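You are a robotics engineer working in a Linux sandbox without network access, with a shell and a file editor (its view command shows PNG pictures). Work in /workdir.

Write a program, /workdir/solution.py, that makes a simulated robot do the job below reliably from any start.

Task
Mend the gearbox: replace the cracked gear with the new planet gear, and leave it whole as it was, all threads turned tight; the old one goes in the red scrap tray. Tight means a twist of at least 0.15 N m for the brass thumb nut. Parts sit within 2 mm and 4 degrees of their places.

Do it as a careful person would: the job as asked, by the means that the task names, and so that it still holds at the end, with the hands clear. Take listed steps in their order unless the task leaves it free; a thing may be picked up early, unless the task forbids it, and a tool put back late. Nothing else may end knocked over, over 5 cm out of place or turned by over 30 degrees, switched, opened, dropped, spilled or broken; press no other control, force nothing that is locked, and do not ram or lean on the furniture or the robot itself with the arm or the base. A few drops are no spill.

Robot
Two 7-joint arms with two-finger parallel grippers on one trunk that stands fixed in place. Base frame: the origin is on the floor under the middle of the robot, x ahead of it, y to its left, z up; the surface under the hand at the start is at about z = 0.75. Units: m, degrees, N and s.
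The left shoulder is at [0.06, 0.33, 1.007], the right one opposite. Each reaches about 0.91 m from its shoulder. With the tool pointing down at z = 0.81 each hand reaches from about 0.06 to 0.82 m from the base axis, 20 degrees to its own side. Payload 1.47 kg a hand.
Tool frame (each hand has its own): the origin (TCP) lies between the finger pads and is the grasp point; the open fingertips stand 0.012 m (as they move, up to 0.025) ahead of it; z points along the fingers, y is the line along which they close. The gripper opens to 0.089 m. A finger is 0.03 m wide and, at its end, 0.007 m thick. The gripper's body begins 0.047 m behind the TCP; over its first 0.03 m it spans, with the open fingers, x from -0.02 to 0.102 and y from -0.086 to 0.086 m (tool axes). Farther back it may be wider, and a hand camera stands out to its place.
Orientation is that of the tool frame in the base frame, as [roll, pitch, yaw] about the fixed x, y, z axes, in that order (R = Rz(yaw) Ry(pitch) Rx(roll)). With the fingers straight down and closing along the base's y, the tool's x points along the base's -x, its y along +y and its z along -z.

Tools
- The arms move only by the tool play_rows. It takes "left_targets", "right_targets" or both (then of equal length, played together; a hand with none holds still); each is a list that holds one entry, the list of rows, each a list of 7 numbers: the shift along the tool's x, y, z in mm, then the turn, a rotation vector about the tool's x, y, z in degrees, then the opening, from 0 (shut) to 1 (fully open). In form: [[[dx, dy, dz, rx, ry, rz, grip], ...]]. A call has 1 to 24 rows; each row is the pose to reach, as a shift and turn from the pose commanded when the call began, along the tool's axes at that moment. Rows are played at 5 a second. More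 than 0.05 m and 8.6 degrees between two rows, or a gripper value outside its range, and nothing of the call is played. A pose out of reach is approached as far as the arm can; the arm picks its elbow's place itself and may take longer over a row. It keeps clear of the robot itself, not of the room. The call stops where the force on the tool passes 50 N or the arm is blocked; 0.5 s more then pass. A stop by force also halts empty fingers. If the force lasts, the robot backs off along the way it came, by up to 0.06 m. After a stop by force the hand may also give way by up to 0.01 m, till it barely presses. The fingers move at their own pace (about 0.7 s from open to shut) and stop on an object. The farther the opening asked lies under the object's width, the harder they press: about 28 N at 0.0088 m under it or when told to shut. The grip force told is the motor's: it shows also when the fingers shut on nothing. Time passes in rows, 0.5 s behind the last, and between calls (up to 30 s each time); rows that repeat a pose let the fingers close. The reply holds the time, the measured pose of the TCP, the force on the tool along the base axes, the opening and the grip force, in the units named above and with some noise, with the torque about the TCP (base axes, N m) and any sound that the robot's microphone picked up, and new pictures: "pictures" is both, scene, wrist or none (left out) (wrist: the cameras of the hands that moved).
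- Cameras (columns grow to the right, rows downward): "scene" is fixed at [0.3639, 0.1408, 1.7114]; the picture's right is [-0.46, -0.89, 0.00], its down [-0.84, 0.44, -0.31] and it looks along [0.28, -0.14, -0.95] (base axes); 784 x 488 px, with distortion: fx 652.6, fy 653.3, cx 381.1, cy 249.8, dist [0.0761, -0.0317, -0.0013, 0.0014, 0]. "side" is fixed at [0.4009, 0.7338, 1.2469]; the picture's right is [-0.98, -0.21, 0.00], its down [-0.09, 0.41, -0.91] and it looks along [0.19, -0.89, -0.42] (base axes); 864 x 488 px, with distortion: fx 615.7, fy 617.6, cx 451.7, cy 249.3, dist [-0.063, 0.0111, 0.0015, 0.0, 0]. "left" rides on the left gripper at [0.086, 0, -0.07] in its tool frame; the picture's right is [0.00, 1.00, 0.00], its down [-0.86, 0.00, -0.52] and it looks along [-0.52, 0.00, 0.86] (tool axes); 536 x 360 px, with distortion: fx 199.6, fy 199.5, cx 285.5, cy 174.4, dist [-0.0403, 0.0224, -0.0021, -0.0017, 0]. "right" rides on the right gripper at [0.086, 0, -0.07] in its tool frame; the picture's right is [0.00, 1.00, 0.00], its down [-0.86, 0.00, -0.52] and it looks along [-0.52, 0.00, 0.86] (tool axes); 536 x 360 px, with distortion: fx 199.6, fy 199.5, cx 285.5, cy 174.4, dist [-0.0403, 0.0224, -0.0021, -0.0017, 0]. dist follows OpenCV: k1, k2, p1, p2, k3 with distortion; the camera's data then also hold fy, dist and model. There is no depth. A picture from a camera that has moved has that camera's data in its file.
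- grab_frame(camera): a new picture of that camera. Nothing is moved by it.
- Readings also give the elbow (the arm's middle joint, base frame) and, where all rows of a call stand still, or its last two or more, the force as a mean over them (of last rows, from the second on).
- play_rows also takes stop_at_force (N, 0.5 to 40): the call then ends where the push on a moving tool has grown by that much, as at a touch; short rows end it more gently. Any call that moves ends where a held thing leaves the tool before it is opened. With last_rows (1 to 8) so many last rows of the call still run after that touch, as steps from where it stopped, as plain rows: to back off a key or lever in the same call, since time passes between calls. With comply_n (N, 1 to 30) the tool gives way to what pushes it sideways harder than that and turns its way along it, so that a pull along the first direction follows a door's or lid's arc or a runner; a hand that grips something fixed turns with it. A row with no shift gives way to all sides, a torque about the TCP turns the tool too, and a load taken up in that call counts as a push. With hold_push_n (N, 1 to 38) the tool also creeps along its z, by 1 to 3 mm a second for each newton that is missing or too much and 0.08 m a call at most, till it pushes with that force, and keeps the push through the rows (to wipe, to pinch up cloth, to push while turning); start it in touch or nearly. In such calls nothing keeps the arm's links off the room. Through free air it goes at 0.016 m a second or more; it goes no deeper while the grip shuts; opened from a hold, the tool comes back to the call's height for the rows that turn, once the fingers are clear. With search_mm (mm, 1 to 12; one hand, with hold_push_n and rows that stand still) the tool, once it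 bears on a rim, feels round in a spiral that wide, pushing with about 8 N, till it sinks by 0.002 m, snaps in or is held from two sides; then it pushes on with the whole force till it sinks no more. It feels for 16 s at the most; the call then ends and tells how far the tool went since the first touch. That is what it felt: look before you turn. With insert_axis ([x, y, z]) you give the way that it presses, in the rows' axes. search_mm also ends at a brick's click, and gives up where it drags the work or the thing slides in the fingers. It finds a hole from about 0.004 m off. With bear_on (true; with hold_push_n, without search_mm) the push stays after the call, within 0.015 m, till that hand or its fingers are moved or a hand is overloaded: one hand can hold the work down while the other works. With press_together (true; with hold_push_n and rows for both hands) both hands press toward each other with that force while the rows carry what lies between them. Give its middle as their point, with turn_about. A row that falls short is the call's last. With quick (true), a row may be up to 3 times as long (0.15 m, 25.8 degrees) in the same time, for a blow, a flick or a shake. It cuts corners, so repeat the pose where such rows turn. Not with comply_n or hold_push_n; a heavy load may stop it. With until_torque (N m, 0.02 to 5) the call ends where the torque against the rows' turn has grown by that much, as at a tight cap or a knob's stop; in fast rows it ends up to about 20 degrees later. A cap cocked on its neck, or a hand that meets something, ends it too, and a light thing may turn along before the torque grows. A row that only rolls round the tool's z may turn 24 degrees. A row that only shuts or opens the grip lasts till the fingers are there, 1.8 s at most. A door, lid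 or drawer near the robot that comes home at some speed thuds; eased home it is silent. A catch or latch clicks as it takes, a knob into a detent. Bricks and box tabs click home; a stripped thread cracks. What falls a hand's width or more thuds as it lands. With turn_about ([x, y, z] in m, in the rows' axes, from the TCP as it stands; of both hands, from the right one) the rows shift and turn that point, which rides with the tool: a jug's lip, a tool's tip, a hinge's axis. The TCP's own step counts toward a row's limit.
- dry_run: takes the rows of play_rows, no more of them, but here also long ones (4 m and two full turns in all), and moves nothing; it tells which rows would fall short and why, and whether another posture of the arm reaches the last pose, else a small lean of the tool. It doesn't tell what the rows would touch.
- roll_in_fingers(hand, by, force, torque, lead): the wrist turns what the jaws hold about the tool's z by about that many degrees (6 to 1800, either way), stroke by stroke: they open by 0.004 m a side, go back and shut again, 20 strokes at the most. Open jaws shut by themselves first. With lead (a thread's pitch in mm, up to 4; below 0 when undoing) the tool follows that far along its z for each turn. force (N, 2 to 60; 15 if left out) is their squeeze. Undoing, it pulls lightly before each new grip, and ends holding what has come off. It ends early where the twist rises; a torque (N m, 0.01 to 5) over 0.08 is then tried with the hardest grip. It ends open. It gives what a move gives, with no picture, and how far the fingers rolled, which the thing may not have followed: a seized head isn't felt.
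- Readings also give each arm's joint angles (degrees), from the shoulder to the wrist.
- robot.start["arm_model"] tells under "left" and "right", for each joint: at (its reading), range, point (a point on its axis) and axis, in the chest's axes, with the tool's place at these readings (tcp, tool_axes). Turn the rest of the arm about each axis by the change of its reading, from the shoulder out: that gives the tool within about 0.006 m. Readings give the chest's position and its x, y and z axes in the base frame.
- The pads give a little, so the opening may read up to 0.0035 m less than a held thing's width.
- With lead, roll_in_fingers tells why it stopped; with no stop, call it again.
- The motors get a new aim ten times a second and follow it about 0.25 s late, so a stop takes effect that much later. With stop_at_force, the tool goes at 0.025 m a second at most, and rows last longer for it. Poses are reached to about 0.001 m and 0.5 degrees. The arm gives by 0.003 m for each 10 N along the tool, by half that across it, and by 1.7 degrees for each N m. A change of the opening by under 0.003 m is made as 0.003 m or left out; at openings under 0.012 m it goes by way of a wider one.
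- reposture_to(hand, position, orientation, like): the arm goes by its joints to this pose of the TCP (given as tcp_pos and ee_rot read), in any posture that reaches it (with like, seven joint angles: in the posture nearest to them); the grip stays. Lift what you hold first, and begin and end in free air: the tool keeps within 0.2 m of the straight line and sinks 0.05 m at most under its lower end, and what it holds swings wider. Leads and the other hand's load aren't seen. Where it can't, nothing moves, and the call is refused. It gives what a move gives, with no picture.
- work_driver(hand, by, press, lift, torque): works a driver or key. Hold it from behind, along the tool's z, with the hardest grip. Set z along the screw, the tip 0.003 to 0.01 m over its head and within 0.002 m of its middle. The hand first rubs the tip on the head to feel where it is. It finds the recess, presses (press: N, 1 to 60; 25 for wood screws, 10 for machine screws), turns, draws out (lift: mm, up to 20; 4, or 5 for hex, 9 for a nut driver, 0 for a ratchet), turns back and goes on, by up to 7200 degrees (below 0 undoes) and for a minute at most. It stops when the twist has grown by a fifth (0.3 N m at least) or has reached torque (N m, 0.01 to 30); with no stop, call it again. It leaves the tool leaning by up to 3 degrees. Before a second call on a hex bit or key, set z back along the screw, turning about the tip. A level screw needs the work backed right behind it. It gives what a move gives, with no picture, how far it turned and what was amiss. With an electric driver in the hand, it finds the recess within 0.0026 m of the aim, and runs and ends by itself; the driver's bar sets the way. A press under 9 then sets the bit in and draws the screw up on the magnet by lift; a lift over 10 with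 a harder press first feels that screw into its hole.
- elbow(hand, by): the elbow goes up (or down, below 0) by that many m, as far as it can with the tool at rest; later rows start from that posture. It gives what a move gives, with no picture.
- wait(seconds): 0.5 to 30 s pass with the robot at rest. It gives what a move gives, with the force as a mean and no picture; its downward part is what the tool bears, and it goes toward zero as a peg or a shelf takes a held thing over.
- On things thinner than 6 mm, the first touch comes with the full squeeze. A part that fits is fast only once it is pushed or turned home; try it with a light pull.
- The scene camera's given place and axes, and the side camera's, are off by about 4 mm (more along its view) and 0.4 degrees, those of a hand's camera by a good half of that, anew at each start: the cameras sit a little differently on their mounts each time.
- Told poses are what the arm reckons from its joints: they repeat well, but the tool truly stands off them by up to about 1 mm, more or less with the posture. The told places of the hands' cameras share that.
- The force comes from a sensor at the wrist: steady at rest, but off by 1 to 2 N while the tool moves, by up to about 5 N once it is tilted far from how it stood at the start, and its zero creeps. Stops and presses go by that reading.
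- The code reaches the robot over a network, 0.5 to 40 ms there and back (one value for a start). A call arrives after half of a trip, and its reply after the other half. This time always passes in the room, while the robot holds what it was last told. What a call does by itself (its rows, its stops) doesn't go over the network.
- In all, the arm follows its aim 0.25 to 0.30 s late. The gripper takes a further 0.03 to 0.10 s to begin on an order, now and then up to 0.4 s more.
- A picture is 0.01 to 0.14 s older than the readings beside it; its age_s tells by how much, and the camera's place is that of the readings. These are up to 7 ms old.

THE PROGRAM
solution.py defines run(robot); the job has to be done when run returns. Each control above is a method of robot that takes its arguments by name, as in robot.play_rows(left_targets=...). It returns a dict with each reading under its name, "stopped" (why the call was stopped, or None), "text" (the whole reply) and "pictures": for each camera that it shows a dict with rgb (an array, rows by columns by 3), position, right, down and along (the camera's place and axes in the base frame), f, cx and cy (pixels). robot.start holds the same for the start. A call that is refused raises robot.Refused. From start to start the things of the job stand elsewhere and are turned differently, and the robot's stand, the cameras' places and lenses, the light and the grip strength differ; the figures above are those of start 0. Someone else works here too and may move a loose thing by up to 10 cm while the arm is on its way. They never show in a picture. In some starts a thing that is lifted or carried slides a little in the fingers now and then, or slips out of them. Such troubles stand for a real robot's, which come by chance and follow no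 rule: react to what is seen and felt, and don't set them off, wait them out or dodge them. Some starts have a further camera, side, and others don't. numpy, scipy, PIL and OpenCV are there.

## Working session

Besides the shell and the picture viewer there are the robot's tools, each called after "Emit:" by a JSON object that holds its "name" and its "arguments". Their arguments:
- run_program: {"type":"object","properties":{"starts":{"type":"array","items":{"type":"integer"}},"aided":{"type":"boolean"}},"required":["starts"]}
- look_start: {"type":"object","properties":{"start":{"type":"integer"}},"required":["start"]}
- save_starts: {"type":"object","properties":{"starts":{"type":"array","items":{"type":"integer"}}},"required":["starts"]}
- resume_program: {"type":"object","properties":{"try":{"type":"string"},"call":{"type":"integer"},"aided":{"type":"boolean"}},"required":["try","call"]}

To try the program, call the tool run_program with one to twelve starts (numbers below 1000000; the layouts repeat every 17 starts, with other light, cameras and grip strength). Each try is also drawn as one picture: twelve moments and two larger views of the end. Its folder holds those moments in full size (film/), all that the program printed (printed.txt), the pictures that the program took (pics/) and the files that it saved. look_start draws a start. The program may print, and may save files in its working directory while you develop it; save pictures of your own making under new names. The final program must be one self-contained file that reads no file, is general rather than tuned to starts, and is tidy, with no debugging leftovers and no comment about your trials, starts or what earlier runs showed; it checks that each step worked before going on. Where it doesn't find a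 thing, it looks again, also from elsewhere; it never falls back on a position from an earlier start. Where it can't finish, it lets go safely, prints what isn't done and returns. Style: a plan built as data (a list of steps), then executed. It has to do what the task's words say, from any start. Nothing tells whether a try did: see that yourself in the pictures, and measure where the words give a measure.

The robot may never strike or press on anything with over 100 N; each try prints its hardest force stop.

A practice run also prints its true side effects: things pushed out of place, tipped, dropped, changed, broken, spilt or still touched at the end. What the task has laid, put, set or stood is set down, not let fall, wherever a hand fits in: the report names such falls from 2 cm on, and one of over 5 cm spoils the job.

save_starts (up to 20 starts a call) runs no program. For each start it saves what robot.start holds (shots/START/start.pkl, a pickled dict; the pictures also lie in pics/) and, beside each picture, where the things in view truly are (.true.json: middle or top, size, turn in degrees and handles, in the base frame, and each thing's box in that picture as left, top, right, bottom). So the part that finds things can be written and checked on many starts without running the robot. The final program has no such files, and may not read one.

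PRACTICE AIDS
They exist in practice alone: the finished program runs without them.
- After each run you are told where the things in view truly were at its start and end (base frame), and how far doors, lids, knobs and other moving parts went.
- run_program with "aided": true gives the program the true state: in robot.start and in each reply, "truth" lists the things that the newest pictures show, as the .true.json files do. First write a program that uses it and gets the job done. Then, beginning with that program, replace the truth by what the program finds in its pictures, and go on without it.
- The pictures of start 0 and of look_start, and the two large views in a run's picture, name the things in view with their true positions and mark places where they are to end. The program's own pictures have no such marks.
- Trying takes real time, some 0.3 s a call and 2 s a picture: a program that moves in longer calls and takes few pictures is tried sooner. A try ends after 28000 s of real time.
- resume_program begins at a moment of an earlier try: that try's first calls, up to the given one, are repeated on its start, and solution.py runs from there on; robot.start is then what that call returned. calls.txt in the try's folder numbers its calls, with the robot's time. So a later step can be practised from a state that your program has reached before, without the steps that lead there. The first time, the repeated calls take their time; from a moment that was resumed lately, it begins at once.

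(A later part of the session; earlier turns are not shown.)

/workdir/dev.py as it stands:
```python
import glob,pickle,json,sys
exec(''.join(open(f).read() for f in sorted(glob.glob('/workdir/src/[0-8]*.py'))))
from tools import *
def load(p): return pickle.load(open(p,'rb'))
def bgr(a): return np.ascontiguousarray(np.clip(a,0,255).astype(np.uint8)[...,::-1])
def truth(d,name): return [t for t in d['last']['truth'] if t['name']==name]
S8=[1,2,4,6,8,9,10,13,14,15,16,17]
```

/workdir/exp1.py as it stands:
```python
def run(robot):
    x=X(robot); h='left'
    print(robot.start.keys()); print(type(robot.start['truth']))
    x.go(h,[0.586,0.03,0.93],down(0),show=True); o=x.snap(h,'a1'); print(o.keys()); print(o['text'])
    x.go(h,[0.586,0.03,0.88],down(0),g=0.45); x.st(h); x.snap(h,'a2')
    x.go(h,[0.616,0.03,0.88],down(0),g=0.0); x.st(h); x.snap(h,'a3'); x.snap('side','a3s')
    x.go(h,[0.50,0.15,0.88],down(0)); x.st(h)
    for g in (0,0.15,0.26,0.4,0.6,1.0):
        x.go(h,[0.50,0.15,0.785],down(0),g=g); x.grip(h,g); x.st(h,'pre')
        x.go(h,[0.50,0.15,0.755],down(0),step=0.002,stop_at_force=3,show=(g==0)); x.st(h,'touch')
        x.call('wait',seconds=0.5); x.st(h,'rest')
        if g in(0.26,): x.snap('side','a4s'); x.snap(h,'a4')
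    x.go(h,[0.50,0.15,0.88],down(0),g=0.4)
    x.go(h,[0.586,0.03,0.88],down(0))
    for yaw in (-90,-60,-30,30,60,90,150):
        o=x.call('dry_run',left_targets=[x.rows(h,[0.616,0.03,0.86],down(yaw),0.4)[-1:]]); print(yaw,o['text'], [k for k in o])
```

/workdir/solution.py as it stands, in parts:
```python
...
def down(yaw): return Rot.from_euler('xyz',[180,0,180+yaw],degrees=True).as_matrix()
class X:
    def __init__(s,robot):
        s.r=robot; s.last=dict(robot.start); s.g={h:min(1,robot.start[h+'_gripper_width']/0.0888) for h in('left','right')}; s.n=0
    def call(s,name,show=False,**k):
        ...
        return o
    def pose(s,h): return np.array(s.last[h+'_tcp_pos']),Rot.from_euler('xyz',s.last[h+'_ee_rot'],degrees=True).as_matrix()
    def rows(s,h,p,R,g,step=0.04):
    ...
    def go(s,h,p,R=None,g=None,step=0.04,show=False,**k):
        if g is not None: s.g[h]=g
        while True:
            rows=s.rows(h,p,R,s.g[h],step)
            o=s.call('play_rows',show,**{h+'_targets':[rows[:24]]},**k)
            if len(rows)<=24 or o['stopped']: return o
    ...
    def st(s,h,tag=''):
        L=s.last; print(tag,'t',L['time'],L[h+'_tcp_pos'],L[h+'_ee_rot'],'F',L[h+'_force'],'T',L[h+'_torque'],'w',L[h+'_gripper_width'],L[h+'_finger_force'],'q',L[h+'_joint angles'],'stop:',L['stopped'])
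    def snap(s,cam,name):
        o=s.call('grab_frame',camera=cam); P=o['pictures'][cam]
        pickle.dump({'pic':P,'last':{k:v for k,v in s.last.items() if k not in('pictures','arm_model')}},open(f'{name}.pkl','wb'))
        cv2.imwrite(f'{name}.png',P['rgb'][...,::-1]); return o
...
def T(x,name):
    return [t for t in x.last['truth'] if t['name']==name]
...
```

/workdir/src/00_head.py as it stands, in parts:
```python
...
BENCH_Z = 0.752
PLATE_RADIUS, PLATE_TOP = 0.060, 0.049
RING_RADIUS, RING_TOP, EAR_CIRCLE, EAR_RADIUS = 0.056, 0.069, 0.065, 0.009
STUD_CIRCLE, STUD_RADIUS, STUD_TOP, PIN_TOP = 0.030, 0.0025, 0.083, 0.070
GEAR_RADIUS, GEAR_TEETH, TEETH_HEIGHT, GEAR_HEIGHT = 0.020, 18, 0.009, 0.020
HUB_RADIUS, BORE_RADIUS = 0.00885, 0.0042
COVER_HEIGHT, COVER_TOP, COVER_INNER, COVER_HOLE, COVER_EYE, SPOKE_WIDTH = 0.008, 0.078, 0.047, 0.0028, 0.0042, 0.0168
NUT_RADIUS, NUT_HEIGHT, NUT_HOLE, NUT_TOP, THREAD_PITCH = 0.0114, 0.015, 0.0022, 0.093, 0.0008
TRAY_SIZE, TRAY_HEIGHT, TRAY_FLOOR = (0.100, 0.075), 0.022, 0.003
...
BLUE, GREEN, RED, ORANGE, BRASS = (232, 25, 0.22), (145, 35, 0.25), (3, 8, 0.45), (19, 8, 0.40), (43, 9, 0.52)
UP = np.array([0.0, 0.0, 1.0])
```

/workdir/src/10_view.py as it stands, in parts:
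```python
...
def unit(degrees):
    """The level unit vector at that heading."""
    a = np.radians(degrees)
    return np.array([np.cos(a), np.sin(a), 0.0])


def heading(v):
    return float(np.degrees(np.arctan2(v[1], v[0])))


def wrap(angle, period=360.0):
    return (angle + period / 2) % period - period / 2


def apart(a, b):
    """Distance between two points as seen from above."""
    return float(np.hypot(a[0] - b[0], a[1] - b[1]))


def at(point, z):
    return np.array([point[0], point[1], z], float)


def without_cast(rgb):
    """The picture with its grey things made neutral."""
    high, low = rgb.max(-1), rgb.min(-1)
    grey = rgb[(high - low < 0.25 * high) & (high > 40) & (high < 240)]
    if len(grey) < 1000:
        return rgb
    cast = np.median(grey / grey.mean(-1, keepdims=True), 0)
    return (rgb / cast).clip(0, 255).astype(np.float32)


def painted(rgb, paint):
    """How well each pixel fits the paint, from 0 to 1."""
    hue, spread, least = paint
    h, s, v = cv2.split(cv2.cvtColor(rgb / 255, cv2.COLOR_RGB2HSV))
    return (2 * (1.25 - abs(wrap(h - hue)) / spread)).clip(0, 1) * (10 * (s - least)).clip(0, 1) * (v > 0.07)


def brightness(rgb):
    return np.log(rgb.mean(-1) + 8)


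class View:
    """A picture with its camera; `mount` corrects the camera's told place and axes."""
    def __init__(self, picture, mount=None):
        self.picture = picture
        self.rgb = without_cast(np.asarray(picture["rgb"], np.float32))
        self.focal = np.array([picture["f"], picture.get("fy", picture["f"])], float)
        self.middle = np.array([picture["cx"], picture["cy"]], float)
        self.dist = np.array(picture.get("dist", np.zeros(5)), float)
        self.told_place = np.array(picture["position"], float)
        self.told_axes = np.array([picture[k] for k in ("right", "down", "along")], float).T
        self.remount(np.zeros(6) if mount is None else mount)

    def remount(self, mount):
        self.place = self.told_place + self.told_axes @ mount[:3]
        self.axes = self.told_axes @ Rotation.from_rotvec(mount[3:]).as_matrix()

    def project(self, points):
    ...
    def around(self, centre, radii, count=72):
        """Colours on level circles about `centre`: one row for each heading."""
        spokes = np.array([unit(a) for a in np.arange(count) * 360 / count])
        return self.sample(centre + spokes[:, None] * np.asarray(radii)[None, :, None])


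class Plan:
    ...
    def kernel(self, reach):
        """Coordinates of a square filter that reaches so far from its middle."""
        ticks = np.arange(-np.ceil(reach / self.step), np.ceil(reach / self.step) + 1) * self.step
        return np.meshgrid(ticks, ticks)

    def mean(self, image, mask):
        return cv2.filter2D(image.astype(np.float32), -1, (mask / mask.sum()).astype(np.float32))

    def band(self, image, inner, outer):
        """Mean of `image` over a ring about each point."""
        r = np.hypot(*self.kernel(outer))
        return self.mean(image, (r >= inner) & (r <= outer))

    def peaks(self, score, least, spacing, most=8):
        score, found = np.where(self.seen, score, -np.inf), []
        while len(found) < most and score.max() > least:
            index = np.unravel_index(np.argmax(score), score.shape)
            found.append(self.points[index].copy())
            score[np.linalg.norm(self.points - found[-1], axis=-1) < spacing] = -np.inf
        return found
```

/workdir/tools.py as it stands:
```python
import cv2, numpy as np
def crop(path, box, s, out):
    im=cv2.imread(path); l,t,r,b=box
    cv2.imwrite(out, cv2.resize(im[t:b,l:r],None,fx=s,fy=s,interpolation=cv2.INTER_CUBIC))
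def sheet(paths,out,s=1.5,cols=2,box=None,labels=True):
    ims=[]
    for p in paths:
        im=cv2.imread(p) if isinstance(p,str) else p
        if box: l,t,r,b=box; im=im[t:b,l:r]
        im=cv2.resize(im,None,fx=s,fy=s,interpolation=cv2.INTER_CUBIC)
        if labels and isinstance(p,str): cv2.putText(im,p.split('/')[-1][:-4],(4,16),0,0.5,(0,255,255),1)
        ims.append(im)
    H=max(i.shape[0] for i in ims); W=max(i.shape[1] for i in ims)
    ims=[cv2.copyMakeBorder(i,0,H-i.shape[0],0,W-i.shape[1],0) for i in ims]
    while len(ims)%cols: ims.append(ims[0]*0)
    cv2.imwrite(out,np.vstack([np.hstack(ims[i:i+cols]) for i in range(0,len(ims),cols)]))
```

View /workdir/v/a.png

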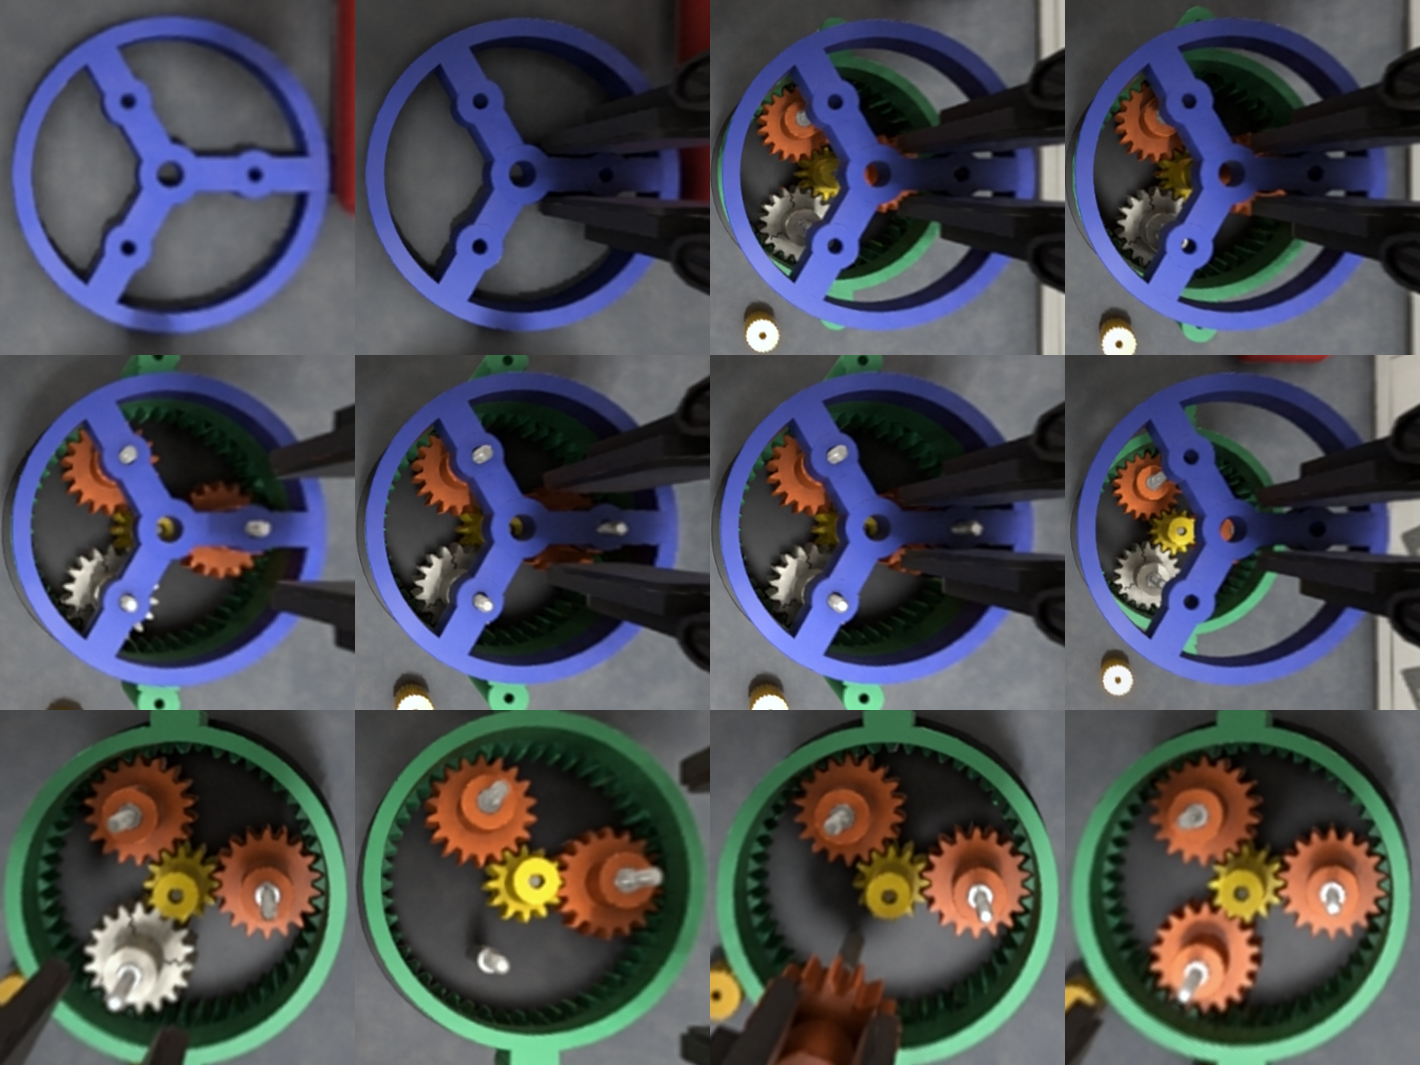

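```bash
cd /workdir && cat > src/20_find.py <<'E'

# ---------------------------------------------------------------- measuring in a picture

def find_hole(view, guess, radius, reach, face, rim=2.0):
    """The middle of a dark round hole in a level face, within `reach` of `guess`; None if there is none.

    `face` tells how well colours fit that face, which reaches `rim` times as far out as the hole.
    """
    plan = view.plan(guess, reach + (rim + 0.5) * radius, radius / 10)
    light = brightness(plan.rgb)
    x, y = plan.kernel(rim * radius)
    r, bearing = np.hypot(x, y), np.arctan2(y, x)
    border = (r > 1.25 * radius) & (r < rim * radius)
    sides = [plan.mean(light, border & (np.cos(bearing - a) > 0.7)) for a in np.arange(6) * np.pi / 3]
    darker = np.sort(sides, 0)[:3].mean(0) - plan.band(light, 0, 0.8 * radius)
    darker *= (plan.mean(face(plan.rgb), border) > 0.5) & (np.linalg.norm(plan.points - guess, axis=-1) < reach)
    for middle in plan.peaks(darker, 0.2, 1.0, most=1):
        return fit_edge(view, middle, radius)
    return None


def fit_edge(view, centre, radius):
    """The middle of the circle of about that radius along which the brightness rises outward."""
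    radii, count = radius * np.linspace(0.4, 1.6, 25), 48
    spokes = np.array([unit(a)[:2] for a in np.arange(count) * 360 / count])
    for _ in range(3):
        rise = np.diff(view.around(centre, radii, count)[0].mean(-1), axis=1).clip(0) ** 2 + 1e-9
        edge = rise @ (radii[1:] + radii[:-1]) / 2 / rise.sum(1)
        weight = np.sqrt(rise.sum(1) / np.median(rise.sum(1))).clip(0, 1)
        fit = least_squares(lambda q: weight * (spokes @ q[:2] + q[2] - edge / radius), [0, 0, 1],
                            loss="soft_l1", f_scale=0.05)
        centre = centre + [*fit.x[:2] * radius, 0]
    return centre


def ripple(values, order, weight=1.0):
    """Heading and strength of the pattern that repeats `order` times in values taken round a circle."""
    weight = weight * np.ones(len(values))
    turns = np.exp(2j * np.pi * order * np.arange(len(values)) / len(values))
    wave = np.average((values - np.average(values, weights=weight)) * turns, weights=weight)
    return float(np.degrees(np.angle(wave)) / order), float(abs(wave))


def studs_of(centre, turn):
    return [centre + STUD_CIRCLE * unit(turn + 120 * k) for k in range(3)]


def calibrate(sightings, top, turn, height_doubt):
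    """Fit a hand camera's mount and the gearbox's place to the nuts' holes, seen from several sides.

    `sightings` holds (view, number of the nut, pixel). Returns the mount, the point amid the nuts' tops,
    the first nut's heading and the worst miss in pixels.
    """
    def misses(q):
        studs, pixels = studs_of(q[6:9], q[9]), []
        for view, k, seen in sightings:
            view.remount(q[:6])
            pixels.append((view.project(studs[k]) - seen) / 0.3)
        return np.concatenate([*pixels, q[:3] / 0.003, q[3:6] / np.radians(0.25), [(q[8] - top[2]) / height_doubt]])

    fit = least_squares(misses, [*np.zeros(6), *top, turn], x_scale=[0.001] * 9 + [1.0])
    return fit.x[:6], fit.x[6:9], float(fit.x[9]), 0.3 * abs(fit.fun[:-7]).max()
E
cat > src/30_parts.py <<'E'

# ---------------------------------------------------------------- the parts

def disc(centre, radius, inner=0.0):
    """Points that cover a level disc or ring."""
    rings = np.linspace(radius, inner, int((radius - inner) / 0.008) + 2)
    return np.array([centre + r * unit(a) for r in rings for a in np.arange(0, 360, 360 / (int(r * 1200) + 1))])


class Part:
    """A loose part: `place` is the middle of its underside, `turn` the heading of a tooth, spoke or long side.

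    `hints` gives places where a wide picture may show it; `measure` gives place and turn from a close one.
    """
    radius = height = width = opening = 0.0
    ledge = 0.0         # height of what the fingertips come down on beside the grip

    def __init__(self, name):
        self.name, self.place, self.turn, self.fitted = name, None, 0.0, False

    def outline(self):
        return disc(self.place + UP * self.height, self.radius)

    def hints(self, view, centre, half):
        plan = view.plan(centre + UP * 0.7 * self.height, half, 0.002)
        colour = self.colour(plan.rgb) * plan.seen
        score = plan.band(colour, 0.3 * self.radius, 0.8 * self.radius) - plan.band(
            colour, self.radius + 0.008, self.radius + 0.014)
        return [at(point, centre[2]) for point in plan.peaks(score, 0.3, 1.8 * self.radius)]


class Nut(Part):
    radius, height, width, opening = NUT_RADIUS, NUT_HEIGHT, 2 * NUT_RADIUS, 0.40

    @staticmethod
    def colour(rgb):
        """Brass, or the glare of its polished face."""
        return np.maximum(painted(rgb, BRASS), ((rgb[..., :2].min(-1) - 200) / 25).clip(0, 1))

    def measure(self, view, guess, reach):
        hole = find_hole(view, guess + UP * self.height, NUT_HOLE, reach, self.colour, rim=3.0)
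        return None if hole is None else (hole - UP * self.height, 0.0)

    def grips(self):
        """Each way to take the part: the hand's yaw and the point between the fingertips, from above."""
        return [(yaw, self.place) for yaw in range(0, 360, 10)]


class Gear(Part):
    radius, height, width, opening, ledge = GEAR_RADIUS, GEAR_HEIGHT, 2 * HUB_RADIUS, 0.33, TEETH_HEIGHT
    PITCH = 360 / GEAR_TEETH
    SET_BACK = 0.003    # the hub is held off the fingers' middle, so that they clear the ring gear

    def __init__(self, name, cracked=False):
        super().__init__(name)
        self.cracked = cracked
        self.mesh = 0.0     # angle from the hand's yaw to a tooth that the gearbox wants

    def colour(self, rgb):
        if not self.cracked:
            return painted(rgb, ORANGE)
        low, high = rgb.min(-1), rgb.max(-1)
        return (low > 0.65 * high) * (low / np.percentile(low, 40).clip(15) - 1).clip(0, 1) ** 0.5

    def face(self, rgb):
        return 1.0 * (rgb.min(-1) > 0.6 * rgb.max(-1)) if self.cracked else painted(rgb, (16, 14, 0.3))

    def teeth(self, view, place, toward=None):
        """Heading of a tooth, and how clear the teeth are; with `toward`, from the few teeth on that side."""
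        colours = view.around(place + UP * TEETH_HEIGHT, np.linspace(0.0175, 0.019, 4), 8 * GEAR_TEETH)[0].mean(1)
        tooth = colours.min(-1) if self.cracked else (colours[:, 0] - colours[:, 1]).clip(0)
        off = abs(wrap(np.arange(len(tooth)) * 360 / len(tooth) - (toward or 0)))
        weight = np.ones(len(tooth)) if toward is None else (1 - off / 30).clip(0)
        turn, strength = ripple(tooth, GEAR_TEETH, weight)
        return turn, strength / (np.average(tooth, weights=weight) + 3)

    def measure(self, view, guess, reach):
        bore = find_hole(view, guess + UP * self.height, BORE_RADIUS, reach, self.face, rim=1.9)
        if bore is None:
            return None
        place = bore - UP * self.height
        return place, self.teeth(view, place)[0]

    def grips(self):
        yaws = self.turn - self.mesh + self.PITCH * np.arange(GEAR_TEETH)
        return [(yaw, self.place - self.SET_BACK * unit(yaw)) for yaw in yaws]

    def outline(self):
        return np.vstack([disc(self.place + UP * self.ledge, self.radius), disc(self.place + UP * self.height, HUB_RADIUS)])


class Cover(Part):
    radius, height, width, opening = RING_RADIUS, COVER_HEIGHT, BOSS_WIDTH, 0.30
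    GRIP_CIRCLE = 0.026

    @staticmethod
    def colour(rgb):
        return painted(rgb, BLUE)

    def hints(self, view, centre, half, step=0.002):
        plan = view.plan(centre + UP * self.height, half + 0.075, step)
        blue = self.colour(plan.rgb) * plan.seen
        score = plan.band(blue, COVER_INNER, self.radius) - plan.band(blue, 0.064, 0.072) - 0.4 * plan.band(blue, 0.016, 0.04)
        score *= np.linalg.norm(plan.points - at(centre, plan.points[0, 0, 2]), axis=-1) < 1.42 * half
        return [at(point, centre[2]) for point in plan.peaks(score, 0.3, 0.1)]

    def measure(self, view, guess, reach):
        for place in self.hints(view, guess, reach, 0.001)[:1]:
            top = place + UP * self.height
            spokes = self.colour(view.around(top, np.linspace(0.016, 0.042, 8))[0]).mean(1)
            turn = self.turn + wrap(ripple(spokes, 3)[0] - self.turn, 120)
            return self.by_holes(view, place, turn) or (place, turn)
        return None

    def by_holes(self, view, place, turn):
        """Place and turn from the holes for the studs, or None if fewer than two of them show."""
        wanted = np.array(studs_of(place + UP * self.height, turn))
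        holes = [find_hole(view, point, COVER_HOLE, 0.005, self.colour, rim=2.6) for point in wanted]
        pairs = [(k, hole) for k, hole in enumerate(holes) if hole is not None]
        if len(pairs) < 2:
            return None
        fit = least_squares(lambda q: np.concatenate([(studs_of(at(q, 0), q[2])[k] - hole)[:2] * 1000 for k, hole in pairs]),
                            [*place[:2], turn], x_scale=[0.001, 0.001, 1])
        return (at(fit.x, place[2]), float(fit.x[2])) if abs(fit.fun).max() < 0.8 else None

    def grips(self):
        return [(yaw, self.place + self.GRIP_CIRCLE * unit(yaw)) for yaw in self.turn + np.array([0, 120, 240])]


class Tray(Part):
    radius, height = np.hypot(*TRAY_SIZE) / 2, TRAY_HEIGHT

    def patches(self, view, centre, half):
        """The red patches of a picture: middle, heading of the long side, and the lengths of the sides."""
        plan = view.plan(centre + UP * self.height, half, 0.002)
        red = ((painted(plan.rgb, RED) > 0.5) & plan.seen).astype(np.uint8)
        outlines = cv2.findContours(cv2.morphologyEx(red, cv2.MORPH_OPEN, np.ones((3, 3))), cv2.RETR_EXTERNAL,
                                    cv2.CHAIN_APPROX_SIMPLE)[0]
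        for outline in sorted(outlines, key=cv2.contourArea, reverse=True):
            if cv2.contourArea(outline) * plan.step ** 2 > 0.2 * np.prod(TRAY_SIZE):
                middle, sides, angle = cv2.minAreaRect(outline)
                middle = at(plan.points[0, 0, :2] + np.array(middle) * plan.step, centre[2])
                yield middle, angle + 90 * (sides[1] > sides[0]), (np.sort(sides)[::-1] + 1) * plan.step

    def hints(self, view, centre, half):
        return [middle for middle, _, _ in self.patches(view, centre, half)]

    def measure(self, view, guess, reach):
        for middle, turn, sides in self.patches(view, guess, reach + 0.09):
            if abs(sides - TRAY_SIZE).max() < 0.012:
                return middle, turn
        return None

    def grips(self):
        return [(yaw, self.place) for yaw in range(0, 360, 10)]

    def outline(self):
        long, short = TRAY_SIZE[0] / 2 * unit(self.turn), TRAY_SIZE[1] / 2 * unit(self.turn + 90)
        rim = [side * a + f * b for a, b in ((long, short), (short, long)) for side in (-1, 1) for f in np.linspace(-1, 1, 15)]
        return self.place + UP * self.height + np.array(rim)
E
python3 - <<'E'
s=open('/workdir/src/00_head.py').read()
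s=s.replace("COVER_HEIGHT, COVER_TOP, COVER_INNER, COVER_HOLE, COVER_EYE, SPOKE_WIDTH = 0.008, 0.078, 0.047, 0.0028, 0.0042, 0.0168","COVER_HEIGHT, COVER_TOP, COVER_INNER, COVER_HOLE, BOSS_WIDTH = 0.008, 0.078, 0.048, 0.0028, 0.0168")
open('/workdir/src/00_head.py','w').write(s)
E
cat > t_b.py <<'E'
from dev import *
import time
M=load('mounts8.pkl')
B=np.array([0.6,0,.752])
print('cover from start pictures')
for s in range(17):
    d=load(f'shots/{s}/start.pkl'); T=json.load(open(glob.glob(f'shots/{s}/pics/*scene*.true.json')[0]))['things']
    G=np.array([t for t in T if t['name']=='ring gear'][0]['centre'])
    N=[t['centre'] for t in T if t['name']=='planet gear' and t['centre'][2]<0.8]; Tr=[t['centre'] for t in T if t['name']=='red scrap tray']
    out=[]
    for c in('scene','left','right'):
        v=View(d['pictures'][c]); h=Cover('c').hints(v,B+UP*.07,.3)
        g=Gear('g').hints(v,at(G,.752),.35); t=Tray('t').hints(v,at(G,.752),.35)
        out.append(f"{c}: C{[int(1000*apart(p,G)) for p in h]} G{[int(1000*apart(p,N[0])) for p in g]} T{[int(1000*apart(p,Tr[0])) if Tr else '?' for p in t]}")
    print(s,' | '.join(out))
for f in ['007_start0/f0','007_start0/f1','007_start0/f2','007_start0/f3','005_start0/d5']:
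    d=load(f'runs/{f}.pkl'); v=View(d['pic']); t=truth(d,'gearbox cover')[0]; c=np.array(t['centre'])-UP*.004
    t0=time.time(); r=Cover('c').measure(v,c+[.005,.004,0],.015); print(f,r and (np.round((r[0]-c)*1000,1),round(r[1],1)),Cover('c').by_holes(v,c,0) is not None,round(time.time()-t0,2))
E
python3 t_b.py
```

```text
cover from start pictures
0 scene: C[6] G[8, 204, 163, 180] T[7] | left: C[6] G[11, 214, 192, 180] T[15] | right: C[4] G[15, 168] T[11]
1 scene: C[12] G[14, 271, 151, 122] T[13] | left: C[4] G[3, 152, 182, 296] T[9] | right: C[7] G[16, 162] T[12]
2 scene: C[6] G[6, 119, 450, 94] T[8] | left: C[2] G[2, 62, 450, 364, 125] T[5] | right: C[9] G[14, 142] T[14]
3 scene: C[9] G[7, 125, 95] T[10] | left: C[5] G[11, 138, 261, 110] T[7] | right: C[13] G[83] T[10]
4 scene: C[2] G[3, 66, 430, 125] T['?'] | left: C[1] G[5, 78, 432, 142] T['?'] | right: C[2] G[9] T['?']
5 scene: C[6] G[4, 94, 69] T[2] | left: C[2] G[83, 69, 425] T[13] | right: C[7] G[10, 80] T[10]
6 scene: C[2] G[2, 177, 218] T[0] | left: C[2] G[8, 172, 556, 232] T[5] | right: C[8] G[6, 239, 211] T[38]
7 scene: C[7] G[7, 141, 160, 486] T[5] | left: C[7] G[116, 482, 240] T[10] | right: C[12] G[22] T[14]
8 scene: C[4] G[4, 88, 122] T['?'] | left: C[4] G[12, 82, 121, 458] T['?'] | right: C[6] G[10, 126] T['?']
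9 scene: C[4] G[5, 417, 251, 121, 420, 103] T[6] | left: C[4] G[8, 154, 251] T[4] | right: C[9] G[18] T[9]
10 scene: C[8] G[8, 84, 142] T[12] | left: C[2] G[4, 94, 175, 429] T[4] | right: C[7] G[4, 154] T[23]
11 scene: C[7] G[10, 117, 67] T['?'] | left: C[7] G[2, 121, 73, 289] T['?'] | right: C[7] G[90] T['?']
12 scene: C[10] G[12, 69, 331] T[12] | left: C[8] G[337, 11, 103] T[17] | right: C[1] G[] T[6]
13 scene: C[0] G[2, 443, 164] T[2] | left: C[1] G[6, 171, 446, 236] T[3] | right: C[6] G[5, 444] T[12]
14 scene: C[4] G[4, 157, 211, 179] T['?'] | left: C[10] G[15] T['?'] | right: C[6] G[17] T['?']
15 scene: C[2] G[4, 232, 276] T[3] | left: C[2] G[7, 245, 289] T[7] | right: C[5] G[4, 315] T[10]
16 scene: C[4] G[4, 411, 106, 157] T['?'] | left: C[4] G[10, 124, 483] T['?'] | right: C[7] G[8, 482, 178] T['?']
007_start0/f0 (array([-2.4, -0.9,  0. ]), 0.0) True 0.11
007_start0/f1 (array([-3.6, -1.1,  0. ]), 0.4) True 0.1
007_start0/f2 (array([-3.5, -1.1,  0. ]), 0.0) True 0.1
007_start0/f3 (array([-3.8, -1.2,  0. ]), -0.3) True 0.11
005_start0/d5 (array([-3.2, -1.1,  0. ]), -0.2) True 0.1
```

```bash
cd /workdir && cat > t_c.py <<'E'
from dev import *
ims=[]
for s in (0,1,2,3,6,9,12,13,14,16):
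    d=load(f'shots/{s}/start.pkl'); T=json.load(open(glob.glob(f'shots/{s}/pics/*scene*.true.json')[0]))['things']
    G=at([t for t in T if t['name']=='ring gear'][0]['centre'],.752)
    v=View(d['pictures']['left']); plan=v.plan(G,.32,.002)
    light=np.log(cv2.GaussianBlur(plan.rgb,(0,0),1.0)+15)
    e=cv2.morphologyEx(light,cv2.MORPH_GRADIENT,np.ones((3,3))).max(-1)
    im=bgr(plan.rgb); o=im.copy(); o[e>.08]=(0,255,255); o[e>.12]=(0,0,255); o[~plan.seen]=0
    ims.append(o)
sheet(ims,'v/a.png',s=.9,cols=5)
E
python3 t_c.py
```

```text
(no output)
```

View /workdir/v/a.png

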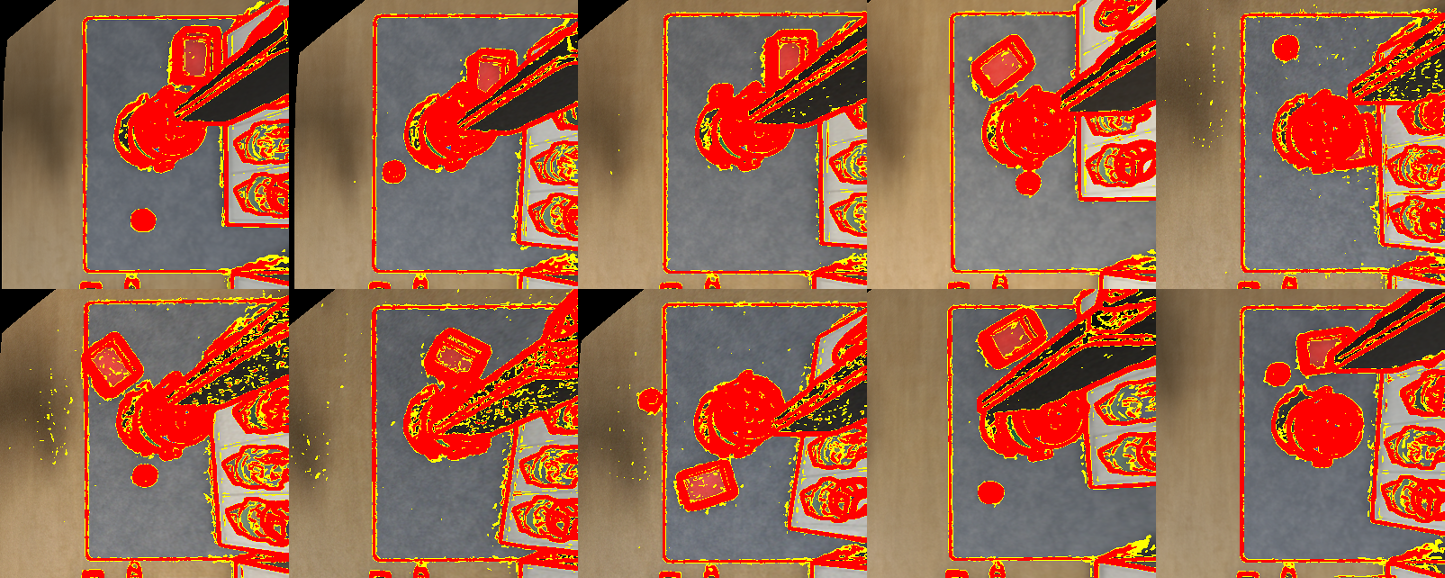

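```bash
cd /workdir && cat > src/40_arm.py <<'E'

# ---------------------------------------------------------------- one arm

class Halt(Exception):
    """The job cannot go on."""


class Again(Exception):
    """A step went wrong in a way that another attempt may mend."""


def pointing_down(yaw, lean=0.0):
    """Tool axes with the fingers down and the camera behind them, looking along `yaw`; `lean` tips them ahead."""
    return Rotation.from_euler("xyz", [180, lean, 180 + yaw], degrees=True)


def hand_gaps(points, tip, yaw, lean, opening):
    """How far each point is from the hand, which is taken as a few boxes that reach upward without end."""
    x, y, z = pointing_down(yaw, lean).inv().apply(points - tip).T
    jaw = opening * Arm.STROKE / 2
    boxes = [(-0.015, 0.015, jaw + 0.008, 0.0), (-0.015, 0.015, jaw + 0.018, 0.017), (-0.018, 0.018, jaw + 0.035, 0.04),
             (-0.02, 0.02, jaw + 0.05, 0.058), (-0.065, 0.07, 0.045, 0.1), (0.068, 0.105, 0.018, 0.072)]
    return np.min([np.linalg.norm([np.maximum(back - x, x - front).clip(0), (abs(y) - side).clip(0), (z + low).clip(0)], axis=0)
                   for back, front, side, low in boxes], axis=0)


class Arm:
    """Moves are given for the point between the fingertips, with the hand's yaw and lean."""
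    STROKE, TIP = 0.0888, 0.025
    LINKS, WRIST_OFFSET, WRIST_HEIGHT = 0.649, 0.076, 0.272

    def __init__(self, robot, name, readings):
        self.robot, self.name, self.readings = robot, name, readings
        self.side = 1 if name == "left" else -1
        self.shoulder = np.array([0.06, 0.33 * self.side, 1.007])
        self.mount = np.zeros(6)
        self.opening, self.parked = 1.0, False
        self.held, self.offset, self.lag = None, np.zeros(3), 0.0

    # what it reads

    def read(self, what):
        return np.array(self.readings[f"{self.name}_{what}"], float)

    @property
    def axes(self):
        return Rotation.from_euler("xyz", self.read("ee_rot"), degrees=True)

    @property
    def tip(self):
        return self.read("tcp_pos") + self.axes.apply([0, 0, self.TIP])

    @property
    def lean(self):
        return float(self.read("ee_rot")[1])

    @property
    def yaw(self):
        """The hand's yaw, counted on through the wrist's whole range."""
        rough = self.yaw_at(self.tip, self.read("joint angles")[6] + 180)
        return float(rough + wrap(self.read("ee_rot")[2] - 180 - rough))

    @property
    def width(self):
        return float(self.read("gripper_width"))

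    @property
    def lowest(self):
        """Height of the fingers' lowest edge; they draw back a little as they open or shut."""
        drawn_back = np.interp(self.width, [0, 0.013, 0.023, 0.036, 0.053, 0.089], [0.7, 0, 0, 0.6, 2.8, 12.8]) / 1000
        return self.tip[2] + drawn_back - 0.015 * abs(np.sin(np.radians(self.lean)))

    # where it can go

    def yaw_at(self, point, swing):
        """The yaw at which the wrist is rolled `swing` degrees into its range of a little under one turn."""
        return heading(point - self.shoulder) + self.side * swing

    def swing(self, point, yaw):
        return (self.side * (yaw - heading(point - self.shoulder))) % 360

    def reaches(self, point, yaw, lean=0.0):
        along = pointing_down(yaw, lean).apply([0, 0, 1])
        wrist = point - self.WRIST_HEIGHT * along - self.shoulder
        stretch = np.hypot(wrist @ along, np.linalg.norm(np.cross(wrist, along)) - self.WRIST_OFFSET)
        return 0.2 < stretch < self.LINKS - 0.004 and 12 <= self.swing(point, yaw) <= 348

    def within_reach(self, point, yaw, lean=0.0):
        """The point itself, or the nearest one toward the shoulder that the arm reaches."""
        inward = -unit(heading(point - self.shoulder))
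        return next((point + d * inward for d in np.arange(0, 0.5, 0.003) if self.reaches(point + d * inward, yaw, lean)), point)

    # moving

    def play(self, rows, **options):
        """Play rows, and return the reply. Raises Again if the part in the hand is lost on the way."""
        reply = self.robot.play_rows(**{f"{self.name}_targets": [[[*map(float, row), self.opening] for row in rows]]}, **options)
        self.readings.update(reply)
        self.parked = False
        if self.held and self.width < self.held.width - 0.006:
            part, self.held = self.held, None
            raise Slipped(part)
        return reply

    def move(self, point, yaw=None, lean=None, step=0.03, **options):
        """Go straight to a pose. Returns why the move was stopped, or None."""
        yaw = self.yaw if yaw is None else self.yaw_at(point, self.swing(point, yaw))
        lean = self.lean if lean is None else lean
        while True:
            tcp, back = self.read("tcp_pos"), self.axes.inv()
            first, last = np.array([*self.tip, self.yaw, self.lean]), np.array([*point, yaw, lean])
            count = int(max(np.linalg.norm((last - first)[:3]) / step, np.linalg.norm((last - first)[3:]) / 7.5)) + 1
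            rows = []
            for pose in np.linspace(first, last, count + 1)[1:23]:
                axes = pointing_down(*pose[3:])
                shift = back.apply(pose[:3] - axes.apply([0, 0, self.TIP]) - tcp)
                rows.append([*1000 * shift, *(back * axes).as_rotvec(degrees=True)])
            stopped = self.play(rows, **options)["stopped"]
            if stopped or count == len(rows):
                return stopped

    def spin(self, by, rise=0.0, step=24.0, **options):
        """Roll about the fingers' axis, anticlockwise as seen from above."""
        count = int(np.ceil(abs(by) / step))
        return self.play([[0, 0, -1000 * rise * f, 0, 0, -by * f] for f in np.arange(1, count + 1) / count], **options)["stopped"]

    def travel(self, point, yaw, lean=0.0):
        """Go through free air to a pose above the work: up first and down last, with long rolls made near the robot."""
        if self.tip[2] < point[2] - 0.003:
            self.rise(point[2])
        roll = self.yaw_at(point, self.swing(point, yaw)) - self.yaw
        spare = np.sign(roll) * (abs(roll) - 45) if abs(roll) > 60 and max(abs(lean), abs(self.lean)) < 2 else 0
        late = spare if point[0] < self.tip[0] else 0
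        if spare and not late:
            self.spin(spare)
        stopped = self.move(point, yaw - late, lean)
        if late and not stopped:
            stopped = self.spin(late) or self.move(point, yaw, lean)
        if stopped or np.linalg.norm(self.tip - point) > 0.01:
            raise Again(f"the {self.name} hand did not get where it was sent")

    def rise(self, height, **options):
        """Go straight up out of the work, then in toward the shoulder if the arm is too short for more."""
        tip, yaw, lean = self.tip, self.yaw, self.lean
        top = self.within_reach(at(tip, height), yaw, lean)
        if apart(top, tip) > 0 and height > tip[2] + 0.03:
            self.move(tip + UP * 0.025, **options)
        return self.move(top, **options)

    def lower(self, point, yaw, lean=0.0):
        """Come down to a pose, ready to stop at anything in the way."""
        for stage in ([point + UP * 0.02] if apart(point, self.tip) > 0.004 and self.tip[2] > point[2] + 0.03 else []) + [point]:
            if self.move(stage, yaw, lean, step=0.01, stop_at_force=6):
                raise Again(f"something was in the way of the {self.name} hand")

    def touch(self, point, yaw, lean=0.0, force=2.5):
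        """Feel down toward a pose; tells whether something was met."""
        return bool(self.move(point, yaw, lean, step=0.001, stop_at_force=force))

    def grip(self, opening):
        self.opening = opening
        self.play([np.zeros(6)])

    def look(self):
        reply = self.play([np.zeros(6)] * 2, pictures="wrist")
        return View(reply["pictures"][self.name], self.mount)

    def park(self):
        """Stand by in front of the shoulder, with the elbow tucked in above it."""
        if self.parked:
            return
        if self.tip[2] < BENCH_Z + 0.22:
            self.rise(BENCH_Z + 0.24)
        spot = self.shoulder + [0.32, -0.04 * self.side, 0.13]
        swing = self.swing(self.tip, self.yaw)
        if swing > 90:
            self.spin(self.side * (45 - swing))
        self.readings.update(self.robot.reposture_to(
            hand=self.name, position=spot.tolist(), orientation=[180.0, 0.0, 180 + self.yaw_at(spot, 25)],
            like=[7.0, -15.0, 0.0, 115.0, 0.0, 80.0, -155.0]))
        self.parked = True

    # the part in the hand

    def seize(self, part):
        """Shut the fingers on a part, and check by their width that it is between them."""
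        self.grip(0.0)
        if not -0.004 < self.width - part.width < 0.002:
            self.grip(part.opening)
            raise Again(f"the fingers did not get hold of {part.name}")
        self.held = part
        self.note_grasp(part.place, part.turn)

    def note_grasp(self, place, turn):
        self.offset, self.lag = self.axes.inv().apply(place - self.tip), turn - self.yaw

    def grasp(self):
        """Place and turn of the part in the hand."""
        return self.tip + self.axes.apply(self.offset), self.yaw + self.lag

    def tip_for(self, place, yaw, lean=0.0):
        """Where the fingertips are when the part in the hand is at `place`."""
        return place - pointing_down(yaw, lean).apply(self.offset)

    def release(self):
        part, self.held = self.held, None
        part.place, part.turn = self.grasp()
        self.grip(part.opening)


class Slipped(Again):
    def __init__(self, part):
        super().__init__(f"{part.name} slipped out of the fingers")
        self.part = part
E
cat > src/50_bench.py <<'E'

# ---------------------------------------------------------------- the bench and what stands on it

class Workshop:
    """Both arms and all that is known about the gearbox, the loose parts and the room around them."""
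    MAP_HALF, MAP_STEP = 0.32, 0.002

    def __init__(self, robot):
        self.robot = robot
        readings = dict(robot.start)
        self.arms = [Arm(robot, name, readings) for name in ("left", "right")]
        self.main = self.arms[0]
        self.centre = None          # on the bench, under the middle of the gearbox
        self.turn = self.ears = 0.0
        self.gap = None             # number of the pin whose gear is cracked
        self.nuts = [Nut(f"the {which} nut") for which in ("first", "second", "third")]
        self.cover, self.tray = Cover("the cover"), Tray("the scrap tray")
        self.new_gear, self.old_gear = Gear("the new gear"), Gear("the cracked gear", cracked=True)
        self.parts = [*self.nuts, self.cover, self.tray, self.new_gear, self.old_gear]
        self.grid = self.bare = self.clutter = None
        self.kept = {}              # bench places set aside for parts

    def stud(self, number, height):
        return studs_of(self.centre + UP * height, self.turn)[number]

    @property
    def ceiling(self):
        """Height at which the fingertips, and what they hold, pass over everything."""
        return self.centre[2] + NUT_TOP + 0.02

    def use(self, arm):
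        for other in self.arms:
            if other is not arm:
                other.park()
        return arm

    def fixed_view(self):
        return View(self.robot.grab_frame(camera="scene")["pictures"]["scene"])

    # room for the hand

    def obstacles(self, but=()):
        """Points on top of the gearbox and of the loose parts."""
        points = [disc(self.centre + UP * PLATE_TOP, PLATE_RADIUS, RING_RADIUS), disc(self.centre + UP * RING_TOP, RING_RADIUS)]
        points += [disc(self.centre + UP * RING_TOP + side * EAR_CIRCLE * unit(self.ears), EAR_RADIUS) for side in (-1, 1)]
        points += [disc(self.stud(k, STUD_TOP), STUD_RADIUS) for k in range(3)]
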